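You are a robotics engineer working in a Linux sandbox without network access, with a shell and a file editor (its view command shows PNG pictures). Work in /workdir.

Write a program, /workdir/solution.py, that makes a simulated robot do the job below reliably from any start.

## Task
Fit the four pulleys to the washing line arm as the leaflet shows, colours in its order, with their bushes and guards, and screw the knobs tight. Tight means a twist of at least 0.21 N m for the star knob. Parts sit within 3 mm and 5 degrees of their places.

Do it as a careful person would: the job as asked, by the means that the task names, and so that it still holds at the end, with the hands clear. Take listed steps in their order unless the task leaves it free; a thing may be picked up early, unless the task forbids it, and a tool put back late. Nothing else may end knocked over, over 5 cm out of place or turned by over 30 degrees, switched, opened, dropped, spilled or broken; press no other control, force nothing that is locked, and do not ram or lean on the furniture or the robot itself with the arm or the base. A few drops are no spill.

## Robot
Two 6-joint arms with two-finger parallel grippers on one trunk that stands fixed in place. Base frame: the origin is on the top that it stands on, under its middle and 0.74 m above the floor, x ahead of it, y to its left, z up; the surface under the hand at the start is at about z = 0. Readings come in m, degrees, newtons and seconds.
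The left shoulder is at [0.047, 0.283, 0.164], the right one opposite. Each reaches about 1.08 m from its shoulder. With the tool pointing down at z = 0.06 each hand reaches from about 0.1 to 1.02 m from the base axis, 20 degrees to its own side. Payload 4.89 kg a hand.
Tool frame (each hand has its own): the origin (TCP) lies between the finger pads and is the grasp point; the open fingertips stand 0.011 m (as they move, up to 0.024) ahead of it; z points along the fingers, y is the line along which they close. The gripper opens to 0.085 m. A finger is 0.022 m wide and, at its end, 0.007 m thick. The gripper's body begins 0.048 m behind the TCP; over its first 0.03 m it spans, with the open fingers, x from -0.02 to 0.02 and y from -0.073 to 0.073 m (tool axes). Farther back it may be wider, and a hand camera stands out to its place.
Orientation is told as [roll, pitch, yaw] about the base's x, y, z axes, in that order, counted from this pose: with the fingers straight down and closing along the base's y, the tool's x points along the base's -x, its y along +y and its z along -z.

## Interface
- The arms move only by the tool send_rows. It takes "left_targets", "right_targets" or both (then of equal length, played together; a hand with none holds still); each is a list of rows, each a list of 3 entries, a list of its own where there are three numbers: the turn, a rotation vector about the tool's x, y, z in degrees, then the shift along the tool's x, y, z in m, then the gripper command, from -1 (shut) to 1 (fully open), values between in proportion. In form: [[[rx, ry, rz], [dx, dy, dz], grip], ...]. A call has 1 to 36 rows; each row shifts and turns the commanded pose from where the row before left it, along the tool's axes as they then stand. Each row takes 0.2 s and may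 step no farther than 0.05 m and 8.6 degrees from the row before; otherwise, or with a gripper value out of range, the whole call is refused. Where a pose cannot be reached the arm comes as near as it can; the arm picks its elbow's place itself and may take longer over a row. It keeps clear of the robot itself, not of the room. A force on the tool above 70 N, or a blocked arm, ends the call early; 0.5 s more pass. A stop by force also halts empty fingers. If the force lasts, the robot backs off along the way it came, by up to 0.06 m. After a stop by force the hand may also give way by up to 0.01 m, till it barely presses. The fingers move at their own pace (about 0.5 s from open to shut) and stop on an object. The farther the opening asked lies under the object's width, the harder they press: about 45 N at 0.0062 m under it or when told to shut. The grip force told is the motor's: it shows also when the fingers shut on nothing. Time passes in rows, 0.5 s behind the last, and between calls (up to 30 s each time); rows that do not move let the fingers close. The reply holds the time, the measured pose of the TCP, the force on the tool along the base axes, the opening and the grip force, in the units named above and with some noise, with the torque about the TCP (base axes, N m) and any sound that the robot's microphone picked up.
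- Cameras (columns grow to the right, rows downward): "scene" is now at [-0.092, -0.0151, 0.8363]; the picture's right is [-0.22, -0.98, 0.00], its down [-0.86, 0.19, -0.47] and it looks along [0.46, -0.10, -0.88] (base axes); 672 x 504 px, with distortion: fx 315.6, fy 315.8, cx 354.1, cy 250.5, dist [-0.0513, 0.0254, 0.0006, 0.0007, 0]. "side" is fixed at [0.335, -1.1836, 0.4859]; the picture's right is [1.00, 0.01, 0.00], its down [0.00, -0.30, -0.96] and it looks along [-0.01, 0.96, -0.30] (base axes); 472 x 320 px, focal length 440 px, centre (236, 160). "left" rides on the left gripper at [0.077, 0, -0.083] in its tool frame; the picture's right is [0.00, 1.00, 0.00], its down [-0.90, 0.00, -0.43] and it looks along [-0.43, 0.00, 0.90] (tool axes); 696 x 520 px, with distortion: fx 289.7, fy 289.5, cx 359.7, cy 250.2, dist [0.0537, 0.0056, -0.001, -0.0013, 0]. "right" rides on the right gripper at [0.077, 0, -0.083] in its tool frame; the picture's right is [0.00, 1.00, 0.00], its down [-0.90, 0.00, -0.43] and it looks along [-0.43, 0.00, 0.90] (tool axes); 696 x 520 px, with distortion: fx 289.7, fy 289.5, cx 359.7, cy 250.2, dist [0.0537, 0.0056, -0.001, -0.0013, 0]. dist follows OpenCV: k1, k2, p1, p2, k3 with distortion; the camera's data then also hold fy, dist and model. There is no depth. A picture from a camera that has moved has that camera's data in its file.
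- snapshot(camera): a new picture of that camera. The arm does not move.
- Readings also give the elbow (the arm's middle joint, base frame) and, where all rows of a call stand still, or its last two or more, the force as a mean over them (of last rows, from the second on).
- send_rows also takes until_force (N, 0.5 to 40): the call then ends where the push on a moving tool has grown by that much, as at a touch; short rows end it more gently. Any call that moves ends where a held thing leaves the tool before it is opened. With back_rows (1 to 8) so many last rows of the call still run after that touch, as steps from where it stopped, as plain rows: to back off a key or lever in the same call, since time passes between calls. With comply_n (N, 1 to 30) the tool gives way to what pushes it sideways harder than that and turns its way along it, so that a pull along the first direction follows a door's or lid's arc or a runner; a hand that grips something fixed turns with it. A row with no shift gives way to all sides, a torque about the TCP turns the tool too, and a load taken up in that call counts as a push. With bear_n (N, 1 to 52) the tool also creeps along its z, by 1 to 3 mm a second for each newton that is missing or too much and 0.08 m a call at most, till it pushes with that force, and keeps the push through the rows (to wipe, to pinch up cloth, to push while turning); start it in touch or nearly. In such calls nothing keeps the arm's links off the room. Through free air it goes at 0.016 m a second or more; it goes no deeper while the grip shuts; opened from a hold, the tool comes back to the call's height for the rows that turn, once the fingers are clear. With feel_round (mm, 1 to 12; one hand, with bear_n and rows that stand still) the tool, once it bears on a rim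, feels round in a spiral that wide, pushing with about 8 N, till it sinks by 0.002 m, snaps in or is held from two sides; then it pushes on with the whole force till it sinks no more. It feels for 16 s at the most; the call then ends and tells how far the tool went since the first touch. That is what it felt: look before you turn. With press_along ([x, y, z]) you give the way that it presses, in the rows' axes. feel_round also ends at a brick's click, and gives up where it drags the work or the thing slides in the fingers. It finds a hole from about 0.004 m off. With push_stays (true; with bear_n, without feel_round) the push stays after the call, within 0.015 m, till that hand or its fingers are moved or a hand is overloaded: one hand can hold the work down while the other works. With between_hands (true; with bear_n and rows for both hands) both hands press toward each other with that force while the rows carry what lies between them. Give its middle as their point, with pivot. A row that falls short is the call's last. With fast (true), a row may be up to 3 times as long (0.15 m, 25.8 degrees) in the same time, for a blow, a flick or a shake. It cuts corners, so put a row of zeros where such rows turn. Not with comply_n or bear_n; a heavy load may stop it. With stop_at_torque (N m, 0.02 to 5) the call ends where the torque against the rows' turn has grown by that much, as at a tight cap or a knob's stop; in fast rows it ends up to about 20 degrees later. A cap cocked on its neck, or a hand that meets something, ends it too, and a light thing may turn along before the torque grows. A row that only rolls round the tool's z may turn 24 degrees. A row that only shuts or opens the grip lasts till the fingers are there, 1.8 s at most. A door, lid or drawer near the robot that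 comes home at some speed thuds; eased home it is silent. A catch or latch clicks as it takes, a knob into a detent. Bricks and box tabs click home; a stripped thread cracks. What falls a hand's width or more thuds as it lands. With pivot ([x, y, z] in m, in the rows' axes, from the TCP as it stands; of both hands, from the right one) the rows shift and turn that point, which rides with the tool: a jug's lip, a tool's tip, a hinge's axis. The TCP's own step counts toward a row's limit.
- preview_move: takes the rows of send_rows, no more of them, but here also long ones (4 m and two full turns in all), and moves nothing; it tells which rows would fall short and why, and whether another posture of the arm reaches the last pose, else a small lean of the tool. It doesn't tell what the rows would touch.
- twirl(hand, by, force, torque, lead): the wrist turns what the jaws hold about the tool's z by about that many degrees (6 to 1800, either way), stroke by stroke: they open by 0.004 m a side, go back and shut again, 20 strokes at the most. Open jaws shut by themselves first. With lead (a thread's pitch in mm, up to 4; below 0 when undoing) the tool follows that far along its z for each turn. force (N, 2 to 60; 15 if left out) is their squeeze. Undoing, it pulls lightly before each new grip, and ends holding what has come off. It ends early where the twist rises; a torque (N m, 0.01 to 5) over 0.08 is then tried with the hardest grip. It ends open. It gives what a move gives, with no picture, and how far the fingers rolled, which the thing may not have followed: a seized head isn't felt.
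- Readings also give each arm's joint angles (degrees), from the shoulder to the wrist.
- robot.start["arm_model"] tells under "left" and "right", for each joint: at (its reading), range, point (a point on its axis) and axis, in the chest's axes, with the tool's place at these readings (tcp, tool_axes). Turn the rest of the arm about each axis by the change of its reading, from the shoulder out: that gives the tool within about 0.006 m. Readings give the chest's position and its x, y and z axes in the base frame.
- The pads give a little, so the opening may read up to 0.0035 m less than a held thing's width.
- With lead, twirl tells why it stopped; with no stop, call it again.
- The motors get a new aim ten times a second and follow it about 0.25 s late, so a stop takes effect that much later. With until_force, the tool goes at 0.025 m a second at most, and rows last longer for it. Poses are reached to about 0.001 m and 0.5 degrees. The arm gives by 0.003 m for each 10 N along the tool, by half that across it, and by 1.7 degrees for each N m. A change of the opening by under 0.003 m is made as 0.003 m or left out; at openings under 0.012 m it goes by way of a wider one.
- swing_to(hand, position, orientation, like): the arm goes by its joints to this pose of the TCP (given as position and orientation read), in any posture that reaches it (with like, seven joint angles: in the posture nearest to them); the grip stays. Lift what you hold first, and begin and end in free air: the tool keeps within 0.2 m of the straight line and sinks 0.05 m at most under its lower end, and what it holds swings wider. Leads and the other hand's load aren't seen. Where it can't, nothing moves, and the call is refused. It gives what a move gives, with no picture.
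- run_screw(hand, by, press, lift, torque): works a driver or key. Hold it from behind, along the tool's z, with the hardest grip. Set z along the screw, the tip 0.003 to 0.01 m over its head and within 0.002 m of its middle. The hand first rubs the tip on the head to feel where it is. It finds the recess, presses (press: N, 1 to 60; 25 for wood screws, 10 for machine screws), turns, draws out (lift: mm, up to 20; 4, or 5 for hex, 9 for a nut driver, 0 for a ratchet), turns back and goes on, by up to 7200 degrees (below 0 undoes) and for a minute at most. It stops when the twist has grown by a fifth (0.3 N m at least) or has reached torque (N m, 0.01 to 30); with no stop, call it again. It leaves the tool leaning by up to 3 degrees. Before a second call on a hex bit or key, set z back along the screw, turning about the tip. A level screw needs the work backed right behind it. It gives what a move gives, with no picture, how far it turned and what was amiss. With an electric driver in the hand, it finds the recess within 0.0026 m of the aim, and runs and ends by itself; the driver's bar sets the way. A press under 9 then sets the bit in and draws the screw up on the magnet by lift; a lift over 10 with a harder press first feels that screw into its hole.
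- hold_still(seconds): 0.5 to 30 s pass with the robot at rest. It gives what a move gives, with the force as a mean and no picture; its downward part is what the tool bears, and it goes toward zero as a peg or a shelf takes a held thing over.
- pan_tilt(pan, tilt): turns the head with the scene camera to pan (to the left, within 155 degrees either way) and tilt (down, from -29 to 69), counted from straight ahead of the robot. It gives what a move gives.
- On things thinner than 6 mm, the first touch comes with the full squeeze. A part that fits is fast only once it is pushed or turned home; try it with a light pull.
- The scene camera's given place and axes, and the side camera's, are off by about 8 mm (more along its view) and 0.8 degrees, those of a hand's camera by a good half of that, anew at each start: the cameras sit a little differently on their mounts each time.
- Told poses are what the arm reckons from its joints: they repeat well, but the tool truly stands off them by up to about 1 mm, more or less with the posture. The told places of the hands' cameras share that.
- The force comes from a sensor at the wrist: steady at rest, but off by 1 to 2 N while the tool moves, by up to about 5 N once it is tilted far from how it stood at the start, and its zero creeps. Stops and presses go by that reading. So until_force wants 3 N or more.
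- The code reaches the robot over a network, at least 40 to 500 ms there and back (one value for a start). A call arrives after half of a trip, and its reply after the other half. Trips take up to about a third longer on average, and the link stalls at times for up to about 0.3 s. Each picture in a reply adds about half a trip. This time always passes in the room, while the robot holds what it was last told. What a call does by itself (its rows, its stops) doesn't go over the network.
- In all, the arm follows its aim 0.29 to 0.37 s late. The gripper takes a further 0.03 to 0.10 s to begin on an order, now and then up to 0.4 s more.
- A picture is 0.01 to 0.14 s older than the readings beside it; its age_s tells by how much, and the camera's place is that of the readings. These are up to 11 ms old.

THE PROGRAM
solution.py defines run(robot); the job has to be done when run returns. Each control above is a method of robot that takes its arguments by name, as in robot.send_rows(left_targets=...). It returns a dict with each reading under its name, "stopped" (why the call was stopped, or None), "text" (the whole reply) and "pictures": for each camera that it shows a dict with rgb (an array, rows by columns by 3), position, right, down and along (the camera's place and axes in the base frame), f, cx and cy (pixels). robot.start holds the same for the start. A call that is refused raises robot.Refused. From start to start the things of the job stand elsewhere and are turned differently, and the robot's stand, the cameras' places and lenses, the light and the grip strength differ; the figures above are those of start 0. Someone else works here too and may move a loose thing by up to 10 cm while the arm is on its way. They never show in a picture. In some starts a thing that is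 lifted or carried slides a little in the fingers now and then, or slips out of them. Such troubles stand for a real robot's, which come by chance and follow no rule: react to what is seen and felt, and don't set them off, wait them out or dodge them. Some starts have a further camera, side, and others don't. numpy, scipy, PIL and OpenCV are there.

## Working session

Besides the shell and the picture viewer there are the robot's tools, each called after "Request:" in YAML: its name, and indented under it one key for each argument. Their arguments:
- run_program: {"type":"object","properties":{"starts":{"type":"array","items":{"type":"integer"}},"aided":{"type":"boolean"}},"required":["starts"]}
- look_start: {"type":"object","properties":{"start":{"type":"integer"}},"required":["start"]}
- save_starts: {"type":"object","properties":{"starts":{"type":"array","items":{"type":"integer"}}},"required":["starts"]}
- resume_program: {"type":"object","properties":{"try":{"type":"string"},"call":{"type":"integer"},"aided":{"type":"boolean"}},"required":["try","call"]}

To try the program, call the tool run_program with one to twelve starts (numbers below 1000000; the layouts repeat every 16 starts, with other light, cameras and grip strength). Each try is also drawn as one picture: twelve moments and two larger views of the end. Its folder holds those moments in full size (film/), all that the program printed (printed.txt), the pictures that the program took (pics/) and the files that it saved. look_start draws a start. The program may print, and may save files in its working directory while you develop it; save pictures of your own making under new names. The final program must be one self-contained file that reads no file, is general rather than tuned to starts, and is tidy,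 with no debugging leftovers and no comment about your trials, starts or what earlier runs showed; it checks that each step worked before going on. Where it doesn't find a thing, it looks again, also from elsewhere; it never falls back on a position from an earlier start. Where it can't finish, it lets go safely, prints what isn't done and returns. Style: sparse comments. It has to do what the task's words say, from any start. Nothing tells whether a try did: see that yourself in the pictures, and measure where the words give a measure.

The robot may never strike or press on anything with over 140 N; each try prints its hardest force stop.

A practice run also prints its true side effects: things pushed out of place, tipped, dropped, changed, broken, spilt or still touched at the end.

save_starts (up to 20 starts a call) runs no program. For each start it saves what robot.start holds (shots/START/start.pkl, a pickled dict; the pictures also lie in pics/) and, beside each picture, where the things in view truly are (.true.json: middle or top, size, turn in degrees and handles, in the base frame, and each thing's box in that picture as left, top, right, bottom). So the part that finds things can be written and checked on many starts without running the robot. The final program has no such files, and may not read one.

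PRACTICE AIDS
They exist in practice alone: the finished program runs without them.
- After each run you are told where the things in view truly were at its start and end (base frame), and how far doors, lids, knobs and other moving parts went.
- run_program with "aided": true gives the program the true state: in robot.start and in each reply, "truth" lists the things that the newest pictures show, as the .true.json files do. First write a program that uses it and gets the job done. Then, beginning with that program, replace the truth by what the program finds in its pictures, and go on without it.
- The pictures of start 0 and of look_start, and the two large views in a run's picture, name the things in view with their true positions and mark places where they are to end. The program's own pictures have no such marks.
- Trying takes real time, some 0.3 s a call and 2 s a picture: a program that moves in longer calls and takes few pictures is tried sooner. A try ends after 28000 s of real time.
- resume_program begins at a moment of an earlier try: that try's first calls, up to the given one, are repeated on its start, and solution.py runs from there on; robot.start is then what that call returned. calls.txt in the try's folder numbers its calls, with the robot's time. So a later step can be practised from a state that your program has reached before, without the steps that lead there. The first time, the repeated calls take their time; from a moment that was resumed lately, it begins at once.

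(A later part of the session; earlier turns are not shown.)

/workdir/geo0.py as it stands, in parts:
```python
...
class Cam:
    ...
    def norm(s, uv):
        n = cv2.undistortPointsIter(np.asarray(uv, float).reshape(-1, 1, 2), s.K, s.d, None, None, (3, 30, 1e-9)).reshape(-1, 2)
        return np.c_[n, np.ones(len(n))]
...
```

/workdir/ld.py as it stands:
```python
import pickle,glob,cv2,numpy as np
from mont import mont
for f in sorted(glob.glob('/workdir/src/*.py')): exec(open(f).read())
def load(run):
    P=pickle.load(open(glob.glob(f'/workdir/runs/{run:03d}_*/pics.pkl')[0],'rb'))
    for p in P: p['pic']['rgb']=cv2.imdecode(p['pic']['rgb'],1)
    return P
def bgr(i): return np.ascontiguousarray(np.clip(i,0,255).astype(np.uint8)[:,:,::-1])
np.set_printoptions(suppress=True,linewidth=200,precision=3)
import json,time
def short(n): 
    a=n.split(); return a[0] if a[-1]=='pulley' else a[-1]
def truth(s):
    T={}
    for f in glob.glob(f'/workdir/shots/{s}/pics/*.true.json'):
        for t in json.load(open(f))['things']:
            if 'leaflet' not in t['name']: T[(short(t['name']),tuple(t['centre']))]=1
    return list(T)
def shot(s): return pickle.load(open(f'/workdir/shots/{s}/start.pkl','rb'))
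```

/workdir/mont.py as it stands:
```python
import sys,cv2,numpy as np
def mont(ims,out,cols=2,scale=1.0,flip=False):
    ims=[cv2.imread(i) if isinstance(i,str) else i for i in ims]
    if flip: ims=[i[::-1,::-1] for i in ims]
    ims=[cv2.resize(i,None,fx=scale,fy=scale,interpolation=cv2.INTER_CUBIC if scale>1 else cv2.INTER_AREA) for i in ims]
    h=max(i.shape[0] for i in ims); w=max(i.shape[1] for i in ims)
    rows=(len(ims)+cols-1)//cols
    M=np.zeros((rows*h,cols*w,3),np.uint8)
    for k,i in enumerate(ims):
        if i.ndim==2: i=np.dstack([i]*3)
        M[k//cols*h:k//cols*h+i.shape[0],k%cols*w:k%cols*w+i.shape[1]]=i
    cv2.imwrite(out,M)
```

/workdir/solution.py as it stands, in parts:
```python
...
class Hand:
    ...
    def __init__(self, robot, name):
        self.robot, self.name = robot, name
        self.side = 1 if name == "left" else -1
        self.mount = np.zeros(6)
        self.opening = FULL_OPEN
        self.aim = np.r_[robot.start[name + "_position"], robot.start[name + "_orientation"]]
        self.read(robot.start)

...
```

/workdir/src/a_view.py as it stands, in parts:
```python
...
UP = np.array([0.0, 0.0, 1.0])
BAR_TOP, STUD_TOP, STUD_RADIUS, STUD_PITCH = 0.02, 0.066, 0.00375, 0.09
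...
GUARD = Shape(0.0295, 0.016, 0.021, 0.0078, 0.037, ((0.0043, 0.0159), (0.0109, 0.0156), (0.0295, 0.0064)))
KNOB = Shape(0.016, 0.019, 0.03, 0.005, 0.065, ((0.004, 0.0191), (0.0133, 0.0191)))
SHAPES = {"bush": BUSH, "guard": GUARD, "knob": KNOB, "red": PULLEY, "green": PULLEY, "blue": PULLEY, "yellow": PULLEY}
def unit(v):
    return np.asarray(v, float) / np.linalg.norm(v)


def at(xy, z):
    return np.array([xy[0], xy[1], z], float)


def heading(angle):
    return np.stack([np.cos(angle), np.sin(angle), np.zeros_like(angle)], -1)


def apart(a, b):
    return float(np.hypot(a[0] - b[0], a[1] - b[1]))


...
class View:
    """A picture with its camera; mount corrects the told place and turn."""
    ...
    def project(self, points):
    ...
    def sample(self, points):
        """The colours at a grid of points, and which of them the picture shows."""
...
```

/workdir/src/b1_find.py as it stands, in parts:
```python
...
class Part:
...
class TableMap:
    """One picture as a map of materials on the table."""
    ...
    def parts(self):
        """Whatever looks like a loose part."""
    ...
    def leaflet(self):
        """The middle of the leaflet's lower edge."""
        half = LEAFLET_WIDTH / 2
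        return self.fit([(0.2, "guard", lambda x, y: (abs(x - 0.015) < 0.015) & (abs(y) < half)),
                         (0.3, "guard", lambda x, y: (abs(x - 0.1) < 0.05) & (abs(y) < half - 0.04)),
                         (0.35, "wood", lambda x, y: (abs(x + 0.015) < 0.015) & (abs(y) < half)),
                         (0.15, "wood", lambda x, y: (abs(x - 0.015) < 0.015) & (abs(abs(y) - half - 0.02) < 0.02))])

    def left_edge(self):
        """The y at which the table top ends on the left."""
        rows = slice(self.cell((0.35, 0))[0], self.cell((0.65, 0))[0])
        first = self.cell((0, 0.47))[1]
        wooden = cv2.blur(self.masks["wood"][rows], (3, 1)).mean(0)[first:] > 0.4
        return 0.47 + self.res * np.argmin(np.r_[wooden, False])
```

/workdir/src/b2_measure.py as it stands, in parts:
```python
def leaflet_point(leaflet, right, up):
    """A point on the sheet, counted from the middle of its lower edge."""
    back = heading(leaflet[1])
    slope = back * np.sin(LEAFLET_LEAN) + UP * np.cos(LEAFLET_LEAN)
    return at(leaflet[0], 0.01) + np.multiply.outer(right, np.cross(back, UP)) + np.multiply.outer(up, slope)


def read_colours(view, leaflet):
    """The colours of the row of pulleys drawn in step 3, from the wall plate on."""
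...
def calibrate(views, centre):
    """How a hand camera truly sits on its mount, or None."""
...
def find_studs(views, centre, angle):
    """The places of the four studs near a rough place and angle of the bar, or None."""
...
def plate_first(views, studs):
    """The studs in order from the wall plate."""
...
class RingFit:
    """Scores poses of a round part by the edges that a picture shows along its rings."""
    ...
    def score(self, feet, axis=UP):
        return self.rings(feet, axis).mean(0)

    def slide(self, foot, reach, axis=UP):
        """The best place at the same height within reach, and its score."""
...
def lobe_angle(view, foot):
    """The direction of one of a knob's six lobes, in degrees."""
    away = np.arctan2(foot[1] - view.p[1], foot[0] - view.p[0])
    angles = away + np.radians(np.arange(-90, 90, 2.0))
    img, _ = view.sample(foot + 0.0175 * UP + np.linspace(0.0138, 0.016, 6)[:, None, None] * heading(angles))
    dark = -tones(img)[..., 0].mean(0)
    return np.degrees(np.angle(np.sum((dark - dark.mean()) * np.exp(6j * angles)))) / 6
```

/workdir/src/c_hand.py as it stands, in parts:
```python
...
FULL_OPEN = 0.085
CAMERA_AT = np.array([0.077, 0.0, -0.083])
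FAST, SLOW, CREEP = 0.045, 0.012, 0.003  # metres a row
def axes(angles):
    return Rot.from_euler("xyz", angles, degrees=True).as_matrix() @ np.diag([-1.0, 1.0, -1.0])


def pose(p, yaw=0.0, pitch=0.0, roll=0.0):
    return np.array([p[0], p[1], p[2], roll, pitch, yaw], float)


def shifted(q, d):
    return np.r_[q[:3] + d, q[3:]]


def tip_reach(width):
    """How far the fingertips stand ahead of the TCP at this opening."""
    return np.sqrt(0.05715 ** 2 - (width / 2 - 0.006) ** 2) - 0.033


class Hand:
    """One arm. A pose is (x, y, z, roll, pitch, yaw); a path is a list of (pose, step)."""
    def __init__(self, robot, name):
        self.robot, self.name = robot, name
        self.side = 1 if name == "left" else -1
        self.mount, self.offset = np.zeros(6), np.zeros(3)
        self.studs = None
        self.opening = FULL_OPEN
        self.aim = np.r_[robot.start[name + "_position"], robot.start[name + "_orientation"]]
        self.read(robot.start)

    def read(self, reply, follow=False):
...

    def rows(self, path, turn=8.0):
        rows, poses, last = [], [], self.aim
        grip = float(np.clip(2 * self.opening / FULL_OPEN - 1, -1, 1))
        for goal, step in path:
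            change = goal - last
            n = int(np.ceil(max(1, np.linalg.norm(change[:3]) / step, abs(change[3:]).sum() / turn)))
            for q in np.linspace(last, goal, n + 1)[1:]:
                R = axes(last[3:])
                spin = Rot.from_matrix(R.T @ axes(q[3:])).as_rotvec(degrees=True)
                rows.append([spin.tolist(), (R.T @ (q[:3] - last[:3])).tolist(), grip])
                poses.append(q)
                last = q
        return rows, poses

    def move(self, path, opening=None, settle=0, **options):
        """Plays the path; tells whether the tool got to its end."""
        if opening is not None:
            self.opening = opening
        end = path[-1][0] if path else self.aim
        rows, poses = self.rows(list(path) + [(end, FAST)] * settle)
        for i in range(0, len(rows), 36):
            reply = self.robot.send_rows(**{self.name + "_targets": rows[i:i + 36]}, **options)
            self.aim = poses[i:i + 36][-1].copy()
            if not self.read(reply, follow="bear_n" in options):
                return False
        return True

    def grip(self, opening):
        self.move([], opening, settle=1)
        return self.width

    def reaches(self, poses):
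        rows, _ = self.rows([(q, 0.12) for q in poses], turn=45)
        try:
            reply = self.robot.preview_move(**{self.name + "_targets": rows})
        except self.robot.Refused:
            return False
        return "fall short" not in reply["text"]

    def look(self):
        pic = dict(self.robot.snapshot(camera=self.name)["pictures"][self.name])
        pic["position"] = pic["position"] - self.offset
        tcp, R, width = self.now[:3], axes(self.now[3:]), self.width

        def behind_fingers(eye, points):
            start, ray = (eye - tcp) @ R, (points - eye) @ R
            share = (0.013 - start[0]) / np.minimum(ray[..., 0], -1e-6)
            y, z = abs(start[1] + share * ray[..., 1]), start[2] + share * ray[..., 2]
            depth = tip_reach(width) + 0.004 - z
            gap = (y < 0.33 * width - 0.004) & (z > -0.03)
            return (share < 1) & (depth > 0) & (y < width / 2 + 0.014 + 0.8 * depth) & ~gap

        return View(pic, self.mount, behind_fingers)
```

```bash
cd /workdir && python - <<'E'
from ld import *
P=load(4); fix=np.load('fix0.npy'); print(fix)
ims=[]
for i in range(33,40):
    v=View(P[i]['pic'],fix); f=RingFit(v,KNOB)
    zs=np.arange(0.048,0.072,0.0001)
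    best=max((f.score(np.c_[0*zs+0.30477,0*zs+y,zs]).max(),zs[f.score(np.c_[0*zs+0.30477,0*zs+y,zs]).argmax()],y) for y in np.arange(-0.081,-0.076,0.0002))
    print(i,np.round(best,4),round(lobe_angle(v,np.array([0.30477,best[2],best[1]])),1))
    c=v.project(np.array([0.30477,-0.079,0.07])).astype(int); ims.append(cv2.resize(bgr(v.rgb)[c[1]-90:c[1]+90,c[0]-100:c[0]+100],None,fx=2,fy=2))
mont(ims,'v/a.png',4,1.0)
E
```

```text
[ 0.001 -0.002 -0.002  0.001 -0.009  0.002  0.   ]Traceback (most recent call last):
  File "<stdin>", line 5, in <module>
  File "<string>", line 62, in __init__
  File "<string>", line 66, in remount
  File "scipy/spatial/transform/_rotation.pyx", line 1280, in scipy.spatial.transform._rotation.Rotation.from_rotvec
ValueError: Expected `rot_vec` to have shape (3,) or (N, 3), got (4,)
```

View /workdir/v/a.png

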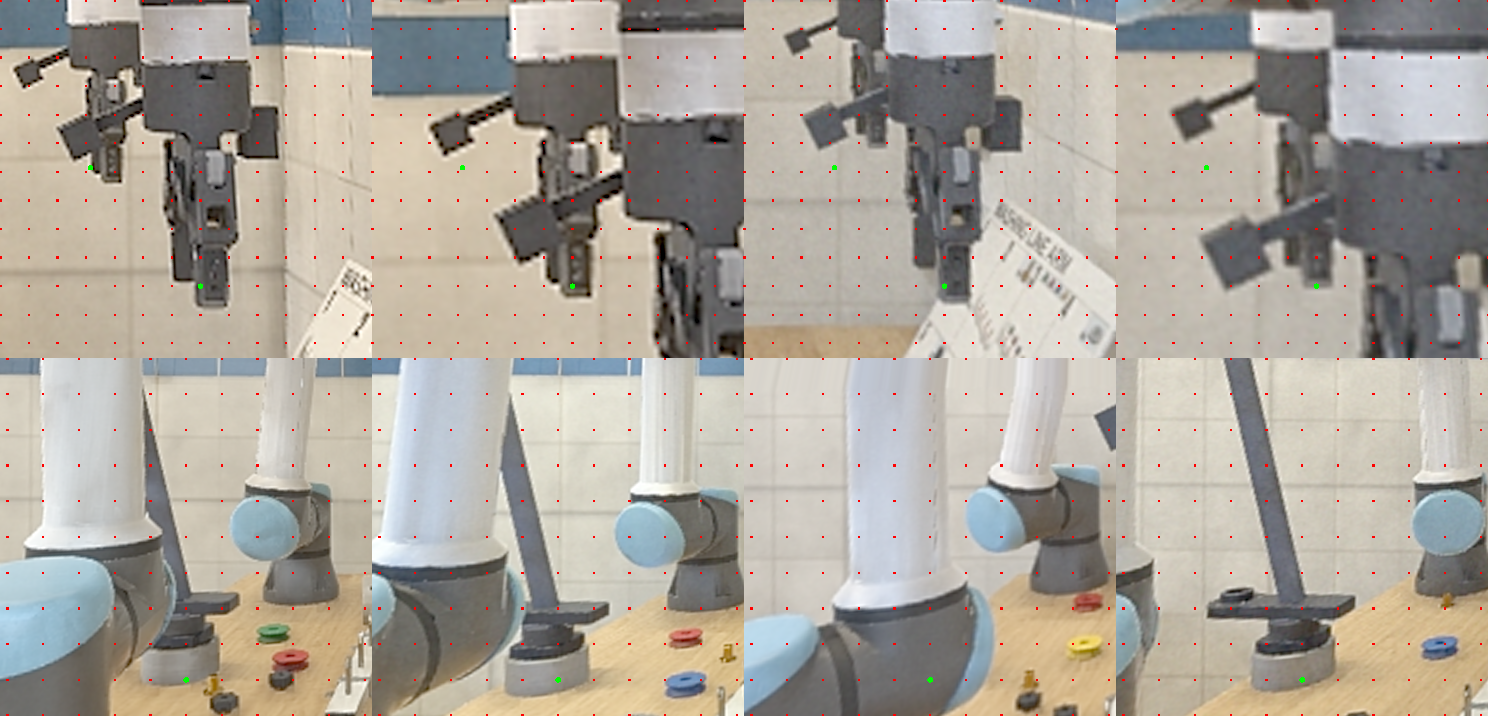

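```bash
cd /workdir && python - <<'E'
from ld import *
P=load(4); fix=np.load('fix0.npy')[:6]
ims=[]
for i in range(33,40):
    v=View(P[i]['pic'],fix); f=RingFit(v,KNOB)
    zs=np.arange(0.048,0.072,0.0001)
    best=max((f.score(np.c_[0*zs+0.30477,0*zs+y,zs]).max(),zs[f.score(np.c_[0*zs+0.30477,0*zs+y,zs]).argmax()],y) for y in np.arange(-0.081,-0.076,0.0002))
    print(i,np.round(np.array(best)*1000,1),round(lobe_angle(v,np.array([0.30477,best[2],best[1]])),1))
    c=v.project(np.array([0.30477,-0.079,0.07])).astype(int); ims.append(cv2.resize(bgr(v.rgb)[c[1]-70:c[1]+90,c[0]-90:c[0]+90],None,fx=1.5,fy=1.5))
mont(ims,'v/a.png',4,1.0)
E
```

```text
33 [670.9  68.5 -77. ] -17.2
34 [681.2  65.  -77.4] -17.0
35 [696.3  59.4 -79. ] -14.8
36 [685.   57.8 -79. ] -15.1
37 [741.   54.1 -79.8] -15.6
38 [618.5  52.7 -79.2] -28.8
39 [616.9  52.2 -79. ] 29.5
```

```bash
cd /workdir
sed -i 's/KNOB = Shape(0.016, 0.019, 0.03, 0.005, 0.065,/KNOB = Shape(0.016, 0.019, 0.03, 0.005, 0.0605,/' src/a_view.py
cat > src/d_room.py <<'E'


# ---------------------------------------------------------------- keeping clear

UPPER_ARM, FOREARM, WRIST_OFFSET, WRIST_LINK, TOOL_LENGTH = 0.425, 0.392, 0.134, 0.1, 0.242
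CARRY_HEIGHT, TRAVEL_MARGIN = 0.135, 0.015
HAND_BALLS = np.array([  # tool x, y, z and radius
    [0.086, -0.033, -0.104, 0.024], [0.086, 0.0, -0.104, 0.024], [0.086, 0.033, -0.104, 0.024],
    [0.055, 0.0, -0.12, 0.02], [-0.042, 0.0, -0.107, 0.024], [0.0, -0.045, -0.085, 0.026], [0.0, 0.0, -0.07, 0.024],
    [0.0, 0.045, -0.085, 0.026], [0.0, 0.0, -0.125, 0.044], [0.0, 0.0, -0.165, 0.044], [0.0, 0.0, -0.205, 0.046],
    [0.0, 0.0, -0.255, 0.055]])
FINGER_BALLS = np.array([  # the same, counted from the inner edge of a fingertip
    [-0.007, 0.0035, -0.004, 0.005], [0.0, 0.0035, -0.004, 0.005], [0.007, 0.0035, -0.004, 0.005],
    [-0.005, 0.003, -0.015, 0.007], [0.005, 0.003, -0.015, 0.007], [0.0, 0.002, -0.03, 0.013], [0.0, 0.014, -0.055, 0.02]])
MOVING_BALLS = len(HAND_BALLS) + 2 * len(FINGER_BALLS) + 1


def arm_balls(base, poses, width):
    """The arm as balls (centres by pose, radii), and how far it keeps from its limits and from itself."""
    poses = np.atleast_2d(poses)
    R, side = axes(poses[:, 3:]), np.sign(base[1])
    finger = FINGER_BALLS + [0, width / 2, tip_reach(width), 0]
    tool = np.r_[finger, finger * [1, -1, 1, 1], HAND_BALLS]
    wrist = poses[:, :3] - TOOL_LENGTH * R[..., 2]
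    dx, dy, _ = (wrist - base).T
    turn = np.arctan2(dy, dx) + side * np.arcsin(np.minimum(1, WRIST_OFFSET / np.hypot(dx, dy)))
    ahead, left = heading(turn), heading(turn + np.pi / 2)
    link = np.cross(R[..., 2], left)
    upright = np.linalg.norm(link, axis=1)
    link /= upright[:, None] + 1e-9
    inward = -side * WRIST_OFFSET * left
    end = wrist - WRIST_LINK * link - inward
    out, up = ((end - base) * ahead).sum(1), end[:, 2] - base[2]
    span = np.hypot(out, up)
    fold = (UPPER_ARM ** 2 + span ** 2 - FOREARM ** 2) / (2 * UPPER_ARM * span)
    lift = (np.arctan2(up, out) + np.arccos(fold.clip(-1, 1)))[:, None]
    elbow = base + UPPER_ARM * (np.cos(lift) * ahead + np.sin(lift) * UP)
    links = np.concatenate([[end + inward], np.linspace(end, elbow, 6), np.linspace(base, elbow, 7) + inward])
    centres = np.concatenate([poses[:, None, :3] + tool[:, :3] @ R.swapaxes(1, 2), links.swapaxes(0, 1)], 1)
    radii = np.r_[tool[:, 3], 0.06, 0.06, [0.05] * 4, 0.08, 0.08, [0.06] * 5, 0.08]

    own = np.linalg.norm(centres[:, :MOVING_BALLS, None] - centres[:, None, -7:], axis=3)
    own = (own - radii[:MOVING_BALLS, None] - radii[-7:]).min((1, 2))
    rough = np.radians(poses[:, 5]) - turn
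    roll = np.arctan2(-(link * R[..., 1]).sum(1), -(link * R[..., 0]).sum(1))
    roll += 2 * np.pi * np.round((rough - roll) / (2 * np.pi))
    slack = [own, span - 0.14, 0.79 - span, np.hypot(dx, dy) - 0.17, 0.2 * (upright - 0.4), 0.3 * (2.98 - abs(roll))]
    return centres, radii, np.min(slack, axis=0)


def duration(a, b):
    """Rows that it takes from one pose to another."""
    return max(np.linalg.norm((b - a)[:3]) / FAST, abs(b - a)[3:].sum() / 8)


class Room:
    """What is known to stand on and round the table."""

    def __init__(self, hands):
        self.hands = hands
        self.studs = self.leaflet = None
        self.left_wall = 0.85
        self.loose = []
        self.stacks = [[] for _ in range(4)]

    def fixtures(self):
        """Upright cylinders (x, y, radius, top) and boxes (middle, half size, axes)."""
        posts = [(0, 0, 0.056, 0.04), (0, 0, 0.046, 0.09)]
        for hand in self.hands:
            posts += [(*hand.base[:2], 0.076, 0.05), (*hand.base[:2], 0.066, 0.24)]
        for stud, stack in zip(self.studs, self.stacks):
            posts += [(*stud, STUD_RADIUS, STUD_TOP)]
            posts += [(*stud, s.radius, s.seat + s.height) for s in map(SHAPES.get, stack)]
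        out = at(unit(self.studs[0] - self.studs[-1]), 0)
        along = np.c_[out, np.cross(UP, out), UP]
        sheet = Rot.from_euler("yz", [LEAFLET_LEAN, self.leaflet[1]]).as_matrix()
        boxes = [((-0.025, 0, 0.102), (0.097, 0.027, 0.013), np.eye(3)),
                 ((-0.095, 0, 0.5), (0.022, 0.022, 0.4), Rot.from_euler("y", -0.2).as_matrix()),
                 (at(self.studs.mean(0), 0), (0.21, 0.017, BAR_TOP), along),
                 (at(self.studs[0], 0) + 0.079 * out, (0.003, 0.045, 0.081), along),
                 (at(self.studs[0], 0) + 0.066 * out, (0.012, 0.003, 0.05), along),
                 (leaflet_point(self.leaflet, 0, LEAFLET_HEIGHT / 2) + 0.05 * sheet[:, 0],
                  (0.055, LEAFLET_WIDTH / 2 + 0.005, LEAFLET_HEIGHT / 2 + 0.005), sheet)]
        return posts, boxes

    def distance(self, points, hands=(), parts=()):
        """From each point to the nearest fixture, or to one of these arms or loose parts."""
        posts, boxes = self.fixtures()
        x, y, radius, top = np.array(posts + [(*p.xy, p.shape.radius + 0.001, p.shape.height) for p in parts]).T
        side, above = np.hypot(points[..., :1] - x, points[..., 1:2] - y) - radius, points[..., 2:] - top
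        gaps = [(np.hypot(side.clip(0), above.clip(0)) + np.maximum(side, above).clip(None, 0)).min(-1)]
        for middle, half, R in boxes:
            over = abs((points - middle) @ R) - half
            gaps.append(np.linalg.norm(over.clip(0), axis=-1) + over.max(-1).clip(None, 0))
        for hand in hands:
            centres, radii, _ = arm_balls(hand.base, hand.now, hand.width)
            gaps.append((np.linalg.norm(points[..., None, :] - centres[0, radii > 0.01], axis=-1) - radii[radii > 0.01]).min(-1))
        return np.min(gaps + [self.left_wall - points[..., 1], self.leaflet[0][0] + 0.23 - points[..., 0]], axis=0)

    def clearance(self, hand, poses, width, but=None, laden=False):
        """For each pose, the least gap round the arm; the part named by but doesn't count."""
        centres, radii, slack = arm_balls(hand.base, poses, width)
        if laden:
            centres, radii = np.concatenate([centres, np.atleast_2d(poses)[:, None, :3]], 1), np.r_[radii, 0.034]
        others = [h for h in self.hands if h is not hand]
        gaps = self.distance(centres, others, [p for p in self.loose if p is not but]) - radii
        over_table = (centres[..., 2] - radii)[:, radii > 0.015]
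        return np.min([slack, gaps.min(1), over_table.min(1)], axis=0)

    def shows(self, view, xy):
        """Whether this spot of the table lies open to the camera."""
        spots = at(xy, 0.01) + 0.012 * heading(np.arange(4) * np.pi / 2)
        sight = np.linspace(at(xy, 0.01), view.p, 80)
        arms = [h for h in self.hands if np.linalg.norm(h.now[:3] - view.p) > 0.15]
        return view.sample(spots[None])[1].all() and self.distance(sight[sight[:, 2] < 0.7], arms).min() > 0.002

    def route(self, hand, goal, laden=False):
        """Poses that lead the hand to the goal through free air, or None."""
        def gaps(poses):
            return self.clearance(hand, poses, max(hand.width, hand.opening), laden=laden)

        def free(a, b):
            return gaps(np.linspace(a, b, int(2 * duration(a, b)) + 2)).min() > margin

        start = hand.aim
        margin = min(TRAVEL_MARGIN, gaps([start, goal]).min() - 0.002)
        if free(start, goal):
            return [goal]
        random = np.random.default_rng(0)
        vias = start + (goal - start) * random.uniform(-0.3, 1.3, (120, 4)).clip(0, 1)[:, [0, 0, 1, 2, 2, 3]]
        vias[:, :3] += random.uniform((-0.15, -0.15, 0), (0.3, 0.15, 0.2), (120, 3)) * random.uniform(0.2, 1, (120, 1))
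        vias = vias[gaps(vias) > margin]
        ways = itertools.product([v for v in vias if free(start, v)], [v for v in vias if free(v, goal)])
        for a, b in sorted(ways, key=lambda w: duration(start, w[0]) + duration(*w) + duration(w[1], goal))[:400]:
            if free(a, b):
                return [a, b, goal]
        return None
E
python - <<'E'
import re
p='/workdir/src/c_hand.py'; s=open(p).read()
s=s.replace('''        self.side = 1 if name == "left" else -1
''','''        self.base = np.add(robot.start["arm_model"][name]["point"][0], robot.start["chest position"])
        self.side = np.sign(self.base[1])
''')
open(p,'w').write(s)
E
cat > fake.py <<'E'
from ld import *
L=pickle.load(open('/workdir/lay.pkl','rb'))
class FR:
    def __init__(s,st): s.start=st
def room(s):
    st=shot(s); hands=[Hand(FR(st),n) for n in ('left','right')]; r=Room(hands); l=L[s]
    v=View(st['pictures']['scene']); seen=TableMap(v).parts()
    d=[np.array(c[:2])-p.xy for n,c in l['parts'] for p in seen if p.name==n and apart(c,p.xy)<0.04]; d=np.median(d,axis=0)
    r.studs=l['bar'][0]+d+np.outer([.135,.045,-.045,-.135],[0,1])-[0,0.012]; r.leaflet=(l['leaf'][0]+d,l['leaf'][1]); r.left_wall=max(l['edge']+d[1]+0.03,0.53)
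    r.loose=[Part(n,np.array(c[:2]),1) for n,c in l['parts']]
    return st,r,d
E
python - <<'E'
from fake import *
ims=[]
for s,c in ((2,'side'),(13,'side'),(7,'side'),(9,'scene')):
    st,r,d=room(s); v=View(st['pictures'][c]); k=900/v.rgb.shape[1]
    if c=='scene': v.p=v.p+at(d,0)
    im=cv2.resize(bgr(v.rgb),None,fx=k,fy=k,interpolation=cv2.INTER_CUBIC)
    P=lambda p:np.round((v.project(p)+.5)*k).astype(np.int32)
    for h in r.hands:
        C,R_,sl=arm_balls(h.base,h.now,h.width); print(h.name,C[0,-8]-st[h.name+'_elbow'],sl)
        for p,rad in zip(C[0],R_): cv2.circle(im,tuple(P(p)),int(k*v.K[0,0]*rad/max(0.1,((p-v.p)@v.R)[2])),(0,0,255),1)
    posts,boxes=r.fixtures()
    for x,y,rad,top in posts: cv2.polylines(im,[P(np.array([x,y,top])+rad*heading(np.linspace(0,6.3,30)))],0,(0,255,0),1)
    for m,hf,R in boxes:
        cs=np.array(list(itertools.product((-1,1),repeat=3)))
        for a,b in itertools.combinations(cs,2):
            if abs(a-b).sum()==2: cv2.polylines(im,[P(np.linspace(m+R@(a*hf),m+R@(b*hf),10))],0,(255,0,0),1)
    ims.append(im[:610])
mont(ims,'v/a.png',2,1.0)
E
```

```text
left [ 0.     0.007 -0.   ] [0.12]
right [ 0.001 -0.007 -0.   ] [0.12]
left [0.003 0.007 0.   ] [0.12]
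right [-0.002 -0.007 -0.   ] [0.12]
left [-0.002  0.007  0.001] [0.12]
right [ 0.004 -0.005 -0.   ] [0.12]
left [0.004 0.007 0.   ] [0.12]
right [-0.004 -0.006  0.   ] [0.12]
```

View /workdir/v/a.png

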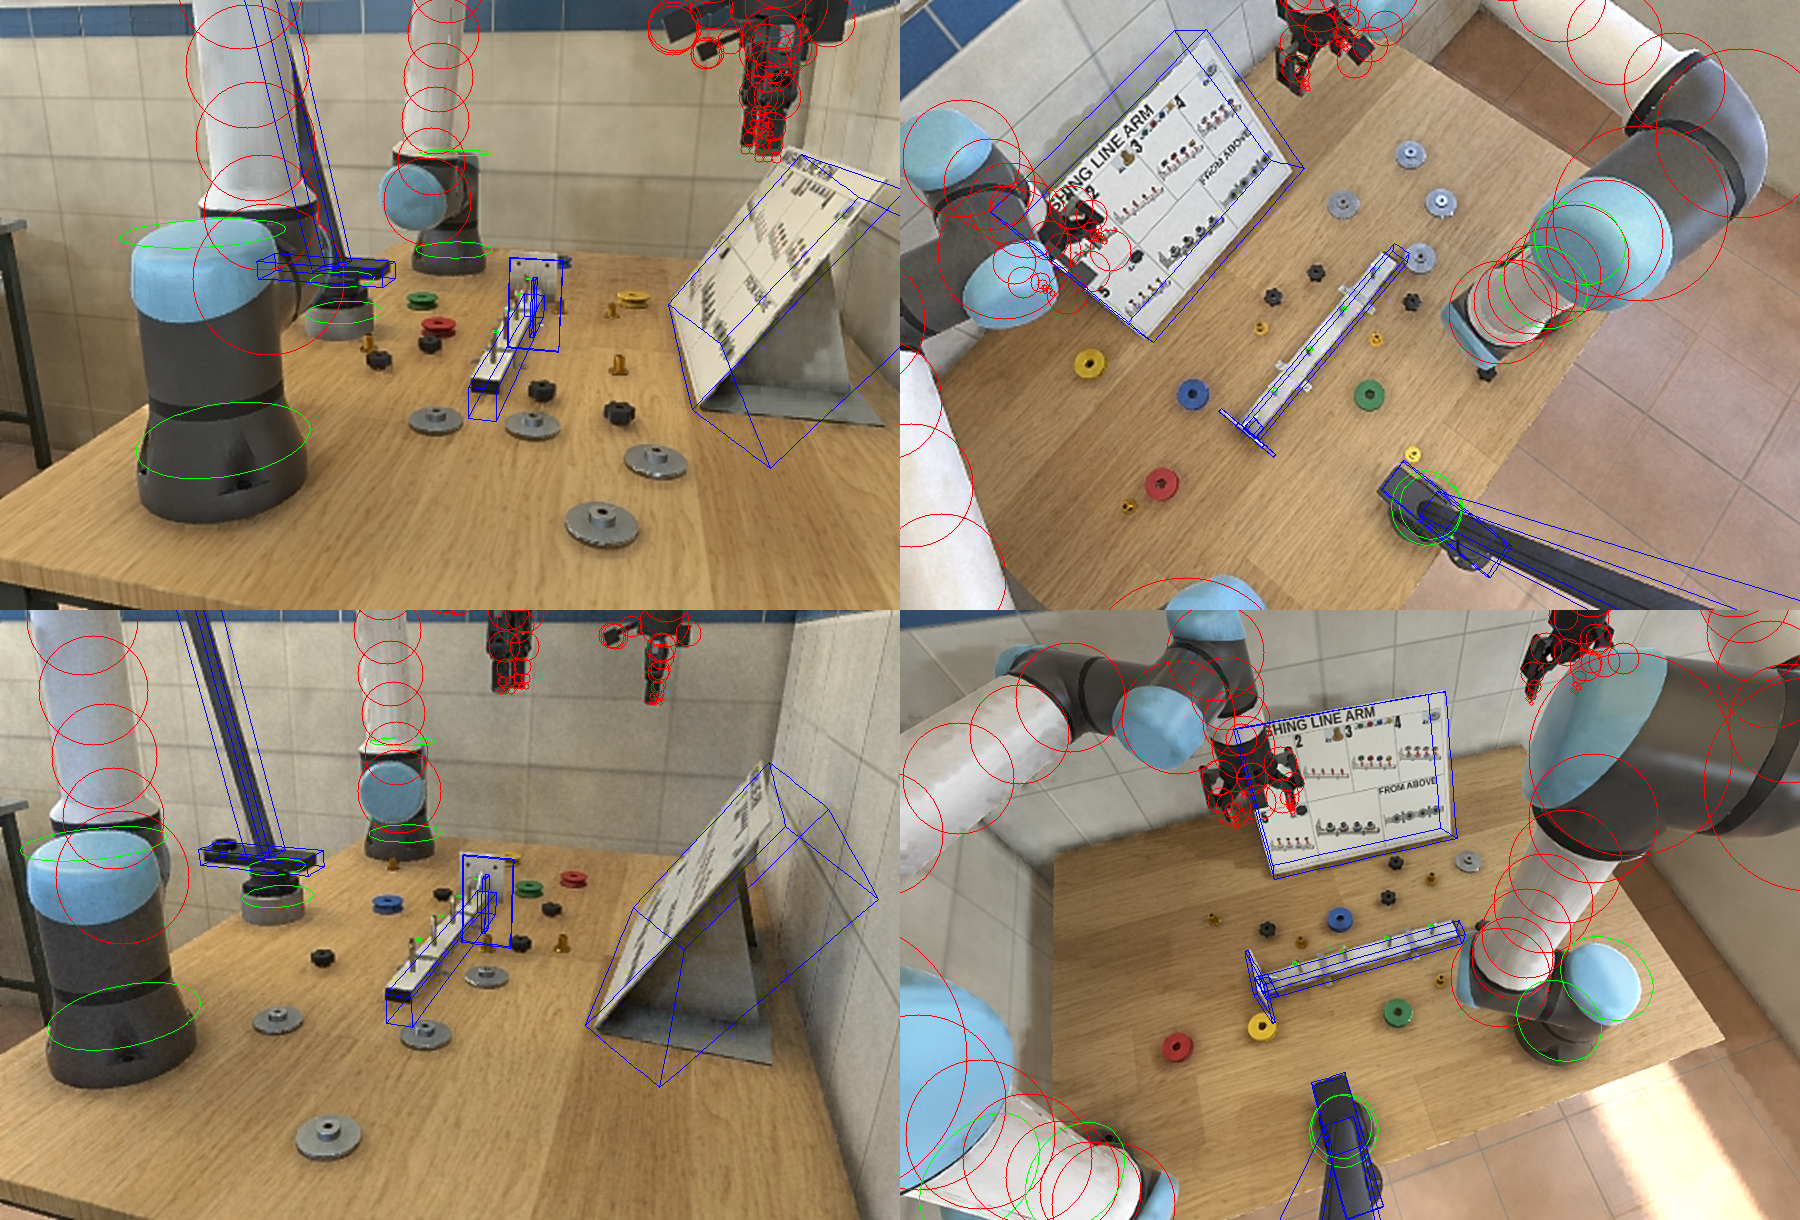

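```bash
cd /workdir && cat > src/e_job.py <<'E'


# ---------------------------------------------------------------- the job

PARK = np.array([0.42, 0.3, 0.55])
THREAD_PITCH, KNOB_HOME, KNOB_TORQUE = 0.00125, 0.0525, 0.3
SURE_FIT = 0.5


class Setback(Exception):
    """A step didn't work."""


def grasp_pose(shape, foot, yaw, pitch=0.0):
    """The pose that holds an upright part; leaning fingers take it by their lower corners."""
    corner = 0.008 * np.clip(pitch / 25, -1, 1)
    height = shape.tips + (0.011 - abs(corner)) * abs(np.sin(np.radians(pitch)))
    return pose(foot + height * UP - axes((0, pitch, yaw)) @ (-corner, 0, tip_reach(shape.held)), yaw, pitch)


def approach(shape, grasp):
    """The poses well over a part and just over it."""
    low = shifted(grasp, (0.03 - shape.tips) * UP)
    return shifted(low, -0.08 * axes(grasp[3:])[:, 2]), low


def wide_opening(shape):
    return shape.held + 0.018


class Job:
    def __init__(self, robot):
        self.robot = robot
        self.hands = [Hand(robot, "right"), Hand(robot, "left")]
        self.hand = self.hands[0]
        self.room = Room(self.hands)
        self.scene_shift = np.zeros(3)
        self.misses = []
        self.tight = set()

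    # ---- getting about

    def park(self):
        self.go(pose(PARK * (1, self.hand.side, 1)))

    def use(self, hand):
        if hand is not self.hand:
            self.park()
            self.hand = hand
        if hand.studs is None:
            self.measure_studs()

    def go(self, goal, opening=None, then=(), settle=0):
        hand = self.hand
        if opening is not None:
            hand.opening = opening
        way = self.room.route(hand, goal, hand.holds())
        if way is None:
            raise Setback("found no free way for the arm")
        if not hand.move([(q, FAST) for q in way] + list(then), settle=settle):
            raise Setback(f"the arm stopped on its way ({hand.reply['stopped']})")

    def withdraw(self):
        hand = self.hand
        if hand.now[2] < CARRY_HEIGHT - 0.01:
            lifted = shifted(hand.aim, 0.025 * UP)
            back = max(0.0, CARRY_HEIGHT - lifted[2]) * axes(lifted[3:])[:, 2]
            hand.move([(lifted, SLOW), (shifted(lifted, -back), 2 * SLOW)])

    def visit(self, poses):
        """Yields a picture from each of the poses that the hand can get to."""
        for q in poses:
            if self.room.clearance(self.hand, q, FULL_OPEN)[0] > 0.01:
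                try:
                    self.go(q, FULL_OPEN, settle=3)
                except Setback:
                    continue
                yield self.hand.look()

    # ---- looking

    def scene(self):
        pic = self.robot.snapshot(camera="scene")["pictures"]["scene"]
        return View({**pic, "position": pic["position"] + self.scene_shift})

    def observe(self, view):
        """Brings the list of loose parts up to date; returns those that are surely seen standing."""
        near = view.p[2] < 0.5
        reach = 1.3 * view.p[2] if near else np.inf
        table = TableMap(view, corner=view.p[:2] - reach, size=(2 * reach,) * 2) if near else TableMap(view)

        def in_sight(part):
            return apart(part.xy, view.p) < reach - 0.03 and part.xy[0] > -0.04 and self.room.shows(view, part.xy)

        seen, sure = list(filter(in_sight, table.parts())), []
        for part in seen if near else ():
            foot, score = RingFit(view, part.shape).slide(at(part.xy, 0), 0.008)
            if score > SURE_FIT - 0.1:
                part.xy, part.score = foot[:2], 1.0
                part.lobe = lobe_angle(view, foot) if part.shape is KNOB else None
                sure.append(part)
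        kept = [old for old in self.room.loose
                if all(apart(old.xy, new.xy) > old.shape.radius + 0.5 * new.shape.radius for new in seen)
                and not (in_sight(old) and table.bare(old.xy))]
        self.room.loose = seen + kept
        return sure

    def survey(self):
        """Finds the bar, the leaflet and the loose parts from the head."""
        for hand in self.hands:
            if not hand.move([(pose(PARK * (1, hand.side, 1)), FAST)]):
                raise Setback("an arm can't be raised")
        room = self.room
        for pan in (None, 0, -20, 20):
            if pan is not None:
                self.robot.pan_tilt(pan=pan, tilt=62)
            view = self.scene()
            bar, leaflet = TableMap(view, BAR_TOP, 0.004).bar(), TableMap(view, res=0.004).leaflet()
            if min(bar[2], leaflet[2]) > 0.8:
                break
        else:
            raise Setback("the washing line arm or its leaflet isn't to be seen")
        room.studs = bar[0] + np.outer(STUD_STEPS, heading(bar[1] + np.pi / 2)[:2])
        room.leaflet = leaflet[:2]
        room.left_wall = max(TableMap(view, 0.0, 0.004).left_edge() + 0.03, 0.53)
        self.observe(view)
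        rough = room.loose
        self.measure_studs()
        pairs = [min((new.xy - old.xy for old in rough if old.name == new.name), key=np.linalg.norm, default=(1, 1))
                 for new in room.loose if new.score == 1]
        shift = np.median([d for d in pairs if np.linalg.norm(d) < 0.05] + [room.studs.mean(0) - bar[0]], axis=0)
        self.scene_shift = at(shift, 0)
        room.leaflet = (leaflet[0] + shift, leaflet[1])
        room.loose = []
        view.p = view.p + self.scene_shift
        self.observe(view)

    def measure_studs(self):
        """Finds how this hand's camera sits, and where the studs are for this hand."""
        hand, room = self.hand, self.room
        centre, along = room.studs.mean(0), unit(room.studs[0] - room.studs[-1])
        angle = np.arctan2(along[1], along[0]) - np.pi / 2
        rounds = (((0.0, 0.22, 0), (-0.12, 0.13, 0), (-0.05, 0.14, -80), (0.0, 0.125, 0), (0.05, 0.14, 80), (0.11, 0.13, 0)),
                  ((0.1, 0.17, -45), (0.03, 0.125, -20), (-0.03, 0.125, 20), (-0.1, 0.17, 45)),
                  ((-0.1, 0.14, -110), (0.0, 0.18, -60), (0.0, 0.18, 60), (0.1, 0.14, 110)))
        views = []
        for stops in rounds:
            views += self.visit([pose(at(centre + d * along, z), yaw) for d, z, yaw in stops])
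            mount = calibrate(views, centre)
            studs = None if mount is None else find_studs(views, centre, angle)
            if studs is not None:
                hand.mount = mount
                room.studs = plate_first(views, studs)
                hand.studs = room.studs.copy()
                for view in views:
                    self.observe(view)
                return
        raise Setback("the studs weren't found")

    def read_leaflet(self):
        leaflet = self.room.leaflet
        yaw = np.degrees(leaflet[1])
        places = ((0.05, 0.14, -35), (0.05, 0.09, -35), (0.0, 0.12, -45), (0.1, 0.12, -25))
        poses = [pose(leaflet_point(leaflet, right, 0.195) - far * axes((0, pitch, yaw))[:, 2], yaw, pitch)
                 for right, far, pitch in places]
        for view in self.visit(poses):
            colours = read_colours(view, leaflet)
            if colours:
                return colours
        raise Setback("the leaflet's colours can't be read")

    def missed(self, part):
        return sum(name == part.name and apart(q, part.xy) < 0.03 for name, q in self.misses)

    def search(self, name):
        """Looks from the head, then with each hand round its arm's base, till such a part is known."""
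        def known():
            return any(p.name == name and p.score > 0.6 and self.missed(p) < 2 for p in self.room.loose)

        if known():
            return
        self.park()
        self.observe(self.scene())
        for hand in sorted(self.hands, key=lambda h: h is not self.hand):
            if known():
                return
            self.use(hand)
            stops = ((0.3, 0), (0.3, 50), (0.3, -60), (0.45, -40), (0.42, 0))
            for view in self.visit([pose(at(hand.base + r * heading(np.radians(hand.side * turn)), 0.22), hand.side * turn, 20)
                                    for r, turn in stops]):
                self.observe(view)
                if known():
                    return

    # ---- taking and leaving

    def grasps(self, hand, part, stud):
        """Yields the cost in seconds and the pose of each way for this hand to take the part."""
        shape, opening = part.shape, wide_opening(part.shape)
        over_stud = pose(at(self.room.studs[stud], CARRY_HEIGHT))
        on_stud = grasp_pose(shape, at(over_stud, shape.seat), 0)
        direct = arm_balls(hand.base, [over_stud, on_stud], opening)[2].min() > 0.01
        yaws = np.arange(-255, 256, 15.0) if part.lobe is None else part.lobe + np.arange(-240, 241, 20.0)
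        for pitch in (0, 15, -15, 25, -25, 35, -35, 45):
            grasps = np.array([grasp_pose(shape, at(part.xy, 0), yaw, pitch) for yaw in yaws])
            high, low = np.swapaxes([approach(shape, q) for q in grasps], 0, 1)
            gaps = np.min([self.room.clearance(hand, q, opening, part) for q in (grasps, low, (low + high) / 2, high)], axis=0)
            for q, start, gap in zip(grasps, high, gaps):
                cost = 0.2 * (duration(hand.now, start) + duration(start, over_stud)) + 80 * max(0, 1 - gap / 0.014) ** 2
                cost += 20 * (pitch != 0 or not direct) + 0.2 * abs(pitch) + 8 * (hand is not self.hand)
                cost += 10 * (part.lobe is not None and round(q[5] - part.lobe) % 60 != 0) + 30 * (part.score < 0.6)
                cost += sum(30 + 30 * (abs(old - q)[3:].max() < 25) for name, old in self.misses
                            if name == part.name and apart(old, part.xy) < 0.03)
                if gap > 0:
                    yield cost, q
            if pitch == 0 and gaps.max() > 0.014 and not self.missed(part):
                return

    def choose(self, parts, hands, stud):
        options = [(cost, hand, part, q) for hand in hands for part in parts for cost, q in self.grasps(hand, part, stud)]
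        if not options:
            raise Setback("none was found that a hand can take")
        return min(options, key=lambda option: option[0])[1:]

    def take(self, name, stud):
        """Picks up a part of this kind; returns where its foot is in the tool's frame."""
        shape = SHAPES[name]
        self.search(name)
        hand, part, grasp = self.choose([p for p in self.room.loose if p.name == name], self.hands, stud)
        self.misses.append((name, grasp))
        self.use(hand)
        self.go(approach(shape, grasp)[0], wide_opening(shape), settle=2)
        sure = [p for p in self.observe(hand.look()) if p.name == name and apart(p.xy, part.xy) < 0.03]
        if not sure:
            raise Setback("it isn't where it was seen")
        self.misses.pop()
        _, part, grasp = self.choose(sure, [hand], stud)
        self.misses.append((name, grasp))
        high, low = approach(shape, grasp)
        self.go(high, then=[(low, 2 * SLOW)], settle=2)

        foot, score = RingFit(hand.look(), shape).slide(at(part.xy, 0), 0.005)
        if score < SURE_FIT - 0.1:
            raise Setback("it isn't under the hand")
        grasp = shifted(grasp_pose(shape, foot, grasp[5], grasp[4]), at(hand.aim - hand.now, 0))
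        if not hand.move([(approach(shape, grasp)[1], SLOW), (grasp, 0.005)], until_force=6):
            raise Setback("the fingers met something beside it")
        held = hand.to_tool(foot) * (1, 0, 1)
        if abs(hand.grip(0) - shape.held) > 0.003:
            hand.grip(wide_opening(shape))
            raise Setback("the fingers didn't get it")
        self.misses.pop()
        self.room.loose.remove(part)
        if not hand.move([(low, SLOW), (high, 2 * SLOW)]):
            raise Setback("it didn't come up with the hand")
        return held

    def put_down(self, name, held):
        """Stands the held part on a free spot of the table."""
        hand, room, shape = self.hand, self.room, SHAPES[name]
        pitch = hand.aim[4]
        spots = room.studs.mean(0) + np.mgrid[-0.14:0.2:0.02, -0.36:0.37:0.02].reshape(2, -1).T
        space = room.distance(np.c_[spots, np.full(len(spots), 0.02)], parts=room.loose)
        space = np.minimum(space, np.min([np.linalg.norm(spots - h.base[:2], axis=1) - 0.24 for h in self.hands], axis=0))
        far = np.linalg.norm(spots - hand.now[:2], axis=1)
        tried = []
        for spot in spots[np.argsort(0.1 * far - space.clip(0, 0.08))][:40]:
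            poses = [pose(at(spot, 0) - axes((0, pitch, yaw)) @ held, yaw, pitch) for yaw in range(-180, 181, 30)]
            clear = [q for q in poses if room.clearance(hand, [q, *approach(shape, q)], wide_opening(shape)).min() > 0.008]
            if not clear or any(apart(spot, old) < 0.06 for old in tried):
                continue
            tried.append(spot)
            down = min(clear, key=lambda q: abs(q[5] - hand.now[5]) + 0.5 * abs(q[5]))
            high, low = approach(shape, down)
            self.go(high, then=[(low, 2 * SLOW)])
            hand.move([(shifted(down, -0.002 * UP), 0.004)], until_force=5)
            if hand.now[2] < down[2] + 0.005:
                hand.grip(wide_opening(shape))
                room.loose.append(Part(name, spot, 1.0))
                self.withdraw()
                return
            self.withdraw()
        raise Setback("found no free spot to put it down")

    # ---- fitting

    def in_hand(self, shape, held):
        """Where the held part's foot now is in the tool's frame, and by how many degrees it has swung."""
        hand = self.hand
        fit = RingFit(hand.look(), shape)
        foot, swing, score = fit.swing(hand.from_tool(held), axes(hand.now[3:]))
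        if not hand.holds() or score < SURE_FIT - 0.1:
            raise Setback("it isn't seen in the fingers")
        return hand.to_tool(foot), swing

    def slip_on(self, shape, stud, held):
        """Lowers the held part over the stud to its seat."""
        hand = self.hand

        def toward(z):
            return shifted(hand.aim, at(hand.studs[stud], z) - hand.from_tool(held))

        def proud():
            return hand.from_tool(held)[2] - shape.seat

        for gap in (0.01, 0.004):
            if not hand.move([(toward(STUD_TOP + gap), SLOW)], settle=1):
                raise Setback("the hand was stopped over the stud")
        hand.move([(toward(STUD_TOP + 0.003), CREEP), (toward(shape.seat - 0.0015), CREEP)], until_force=10)
        for force in (8, 12, 30):
            if proud() > 0.002 and hand.holds():
                hand.move([], settle=3, bear_n=force, feel_round=4)
        if proud() > min(0.008, 0.6 * (STUD_TOP - shape.seat)):
            raise Setback("it doesn't go onto its stud")

    def height_on_stud(self, shape, stud):
        """The height at which the picture shows this part's foot on the stud, or None."""
        fit = RingFit(self.hand.look(), shape)
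        foot, score = fit.rise(self.hand.studs[stud], min(shape.seat, KNOB_HOME) - 0.004, STUD_TOP + 0.003)
        return foot[2] if score > SURE_FIT - 0.1 else None

    def screw(self, stud):
        """Runs the held knob down its thread and tightens it."""
        hand = self.hand
        hand.aim[:2] = hand.aim[:2]
        yaws = hand.aim[5] + np.arange(-300, 301, 60)
        yaws = yaws[self.room.clearance(hand, [pose(hand.aim, yaw) for yaw in yaws], 0.045) > 0.003]
        firm, loose = KNOB.held - 0.003, KNOB.held + 0.012
        for _ in range(12):
            if not hand.roll(yaws.min(), firm, THREAD_PITCH, stop_at_torque=0.08):
                break
            hand.roll(yaws.max(), loose)
        for _ in range(4):
            reply = self.robot.twirl(hand=hand.name, by=720, force=20, torque=KNOB_TORQUE, lead=1000 * THREAD_PITCH)
            hand.read(reply, follow=True)
            hand.opening = hand.width
            if "rose to the torque" in (reply["stopped"] or ""):
                return
        raise Setback("it doesn't get tight")

    def fit(self, name, stud):
        shape = SHAPES[name]
        held = self.held = self.take(name, stud)
        hand = self.hand
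        over_stud = pose(at(hand.studs[stud], CARRY_HEIGHT))
        on_stud = grasp_pose(shape, at(over_stud, shape.seat), 0)
        if abs(hand.aim[4]) > 2 or arm_balls(hand.base, [over_stud, on_stud], hand.width)[2].min() <= 0.01:
            self.put_down(name, held)
            return False
        self.go(over_stud, settle=2)
        held, swing = self.in_hand(shape, held)
        self.slip_on(shape, stud, held)
        if shape is KNOB:
            self.screw(stud)
        else:
            hand.grip(shape.held + 0.012)
        hand.move([(shifted(hand.aim, (0.11 - hand.aim[2]) * UP), 2 * SLOW)], settle=2)
        height = self.height_on_stud(shape, stud)
        if height is None or abs(height - min(shape.seat, KNOB_HOME)) > 0.0025:
            raise Setback(f"it isn't seen in its seat {height}")
        self.room.stacks[stud].append(name)
        self.withdraw()
        return True

    def persist(self, name, stud):
        for _ in range(6):
            try:
                if self.fit(name, stud):
                    return True
            except Setback as why:
                print(f"{name} for stud {stud + 1}: {why}")
                self.withdraw()
                if self.hand.holds():
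                    self.put_down(name, self.held)
        return False

    def do(self):
        self.survey()
        colours = self.read_leaflet()
        print(colours)
        for level, names in enumerate((["bush"] * 4, colours, ["guard"] * 4, ["knob"] * 4)):
            for stud, name in enumerate(names):
                if len(self.room.stacks[stud]) == level:
                    self.persist(name, stud)
        self.park()


def run(robot):
    job = Job(robot)
    job.do()
    print(job.room.stacks)
E
python - <<'E'
p='/workdir/src/c_hand.py'; s=open(p).read()
s=s.replace('''    def reaches(self, poses):
        rows, _ = self.rows([(q, 0.12) for q in poses], turn=45)
        try:
            reply = self.robot.preview_move(**{self.name + "_targets": rows})
        except self.robot.Refused:
            return False
        return "fall short" not in reply["text"]
''','''    def roll(self, yaw, opening, lead=0.0, **options):
        """Sets the fingers, sinks by what a thread of this lead takes up, and rolls the upright tool to this yaw."""
        start = shifted(self.aim, lead * (yaw - self.aim[5]) / 360 * UP)
        return self.move([(start, FAST), (start, FAST), (np.r_[start[:5], yaw], FAST)], opening, turn=23.5, **options)

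    def holds(self):
        return self.opening == 0 and self.width > 0.005

    def to_tool(self, point):
        return (point - self.now[:3]) @ axes(self.now[3:])

    def from_tool(self, point):
        return self.now[:3] + axes(self.now[3:]) @ point
''')
s=s.replace("def rows(self, path, turn=8.0):","def rows(self, path, turn):").replace("def move(self, path, opening=None, settle=0, **options):","def move(self, path, opening=None, settle=0, turn=8.0, **options):").replace("[(end, FAST)] * settle)","[(end, FAST)] * settle, turn)")
s=s.replace('''        self.mount, self.offset = np.zeros(6), np.zeros(3)
''','''        self.mount = np.zeros(6)
''').replace('''        self.read(robot.start)
''','''        self.read(robot.start)
''')
s=s.replace('''        pic["position"] = pic["position"] - self.offset
''','''        pic["position"] = self.from_tool(CAMERA_AT)
''')
open(p,'w').write(s)
E
python - <<'E'
from ld import *
for run in (3,4):
    P=load(run); D=[];A=[]
    for p in P:
        h=p['cam']
        if h not in('left','right'): continue
        l=p['last']; R=axes(l[h+'_orientation']); v=View(p['pic'])
        D.append(v.told_p-l[h+'_position']-R@CAMERA_AT); A.append(Rot.from_matrix(R.T@v.told_R).as_euler('xyz',degrees=True))
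    print(np.round(np.median(D,0)*1000,2),np.round(np.std(D,0)*1000,2),np.round(np.ptp(D,axis=0)*1000,2),np.median(A,0),np.std(A,0))
for s in range(0,8):
    st=shot(s); print([np.round(1000*(View(st['pictures'][h]).told_p-st[h+'_position']-axes(st[h+'_orientation'])@CAMERA_AT),1) for h in('left','right')])
E
```

```text
Traceback (most recent call last):
  File "<stdin>", line 3, in <module>
  File "/workdir/ld.py", line 6, in load
    for p in P: p['pic']['rgb']=cv2.imdecode(p['pic']['rgb'],1)
                                             ~^^^^^^^
KeyError: 'pic'
```

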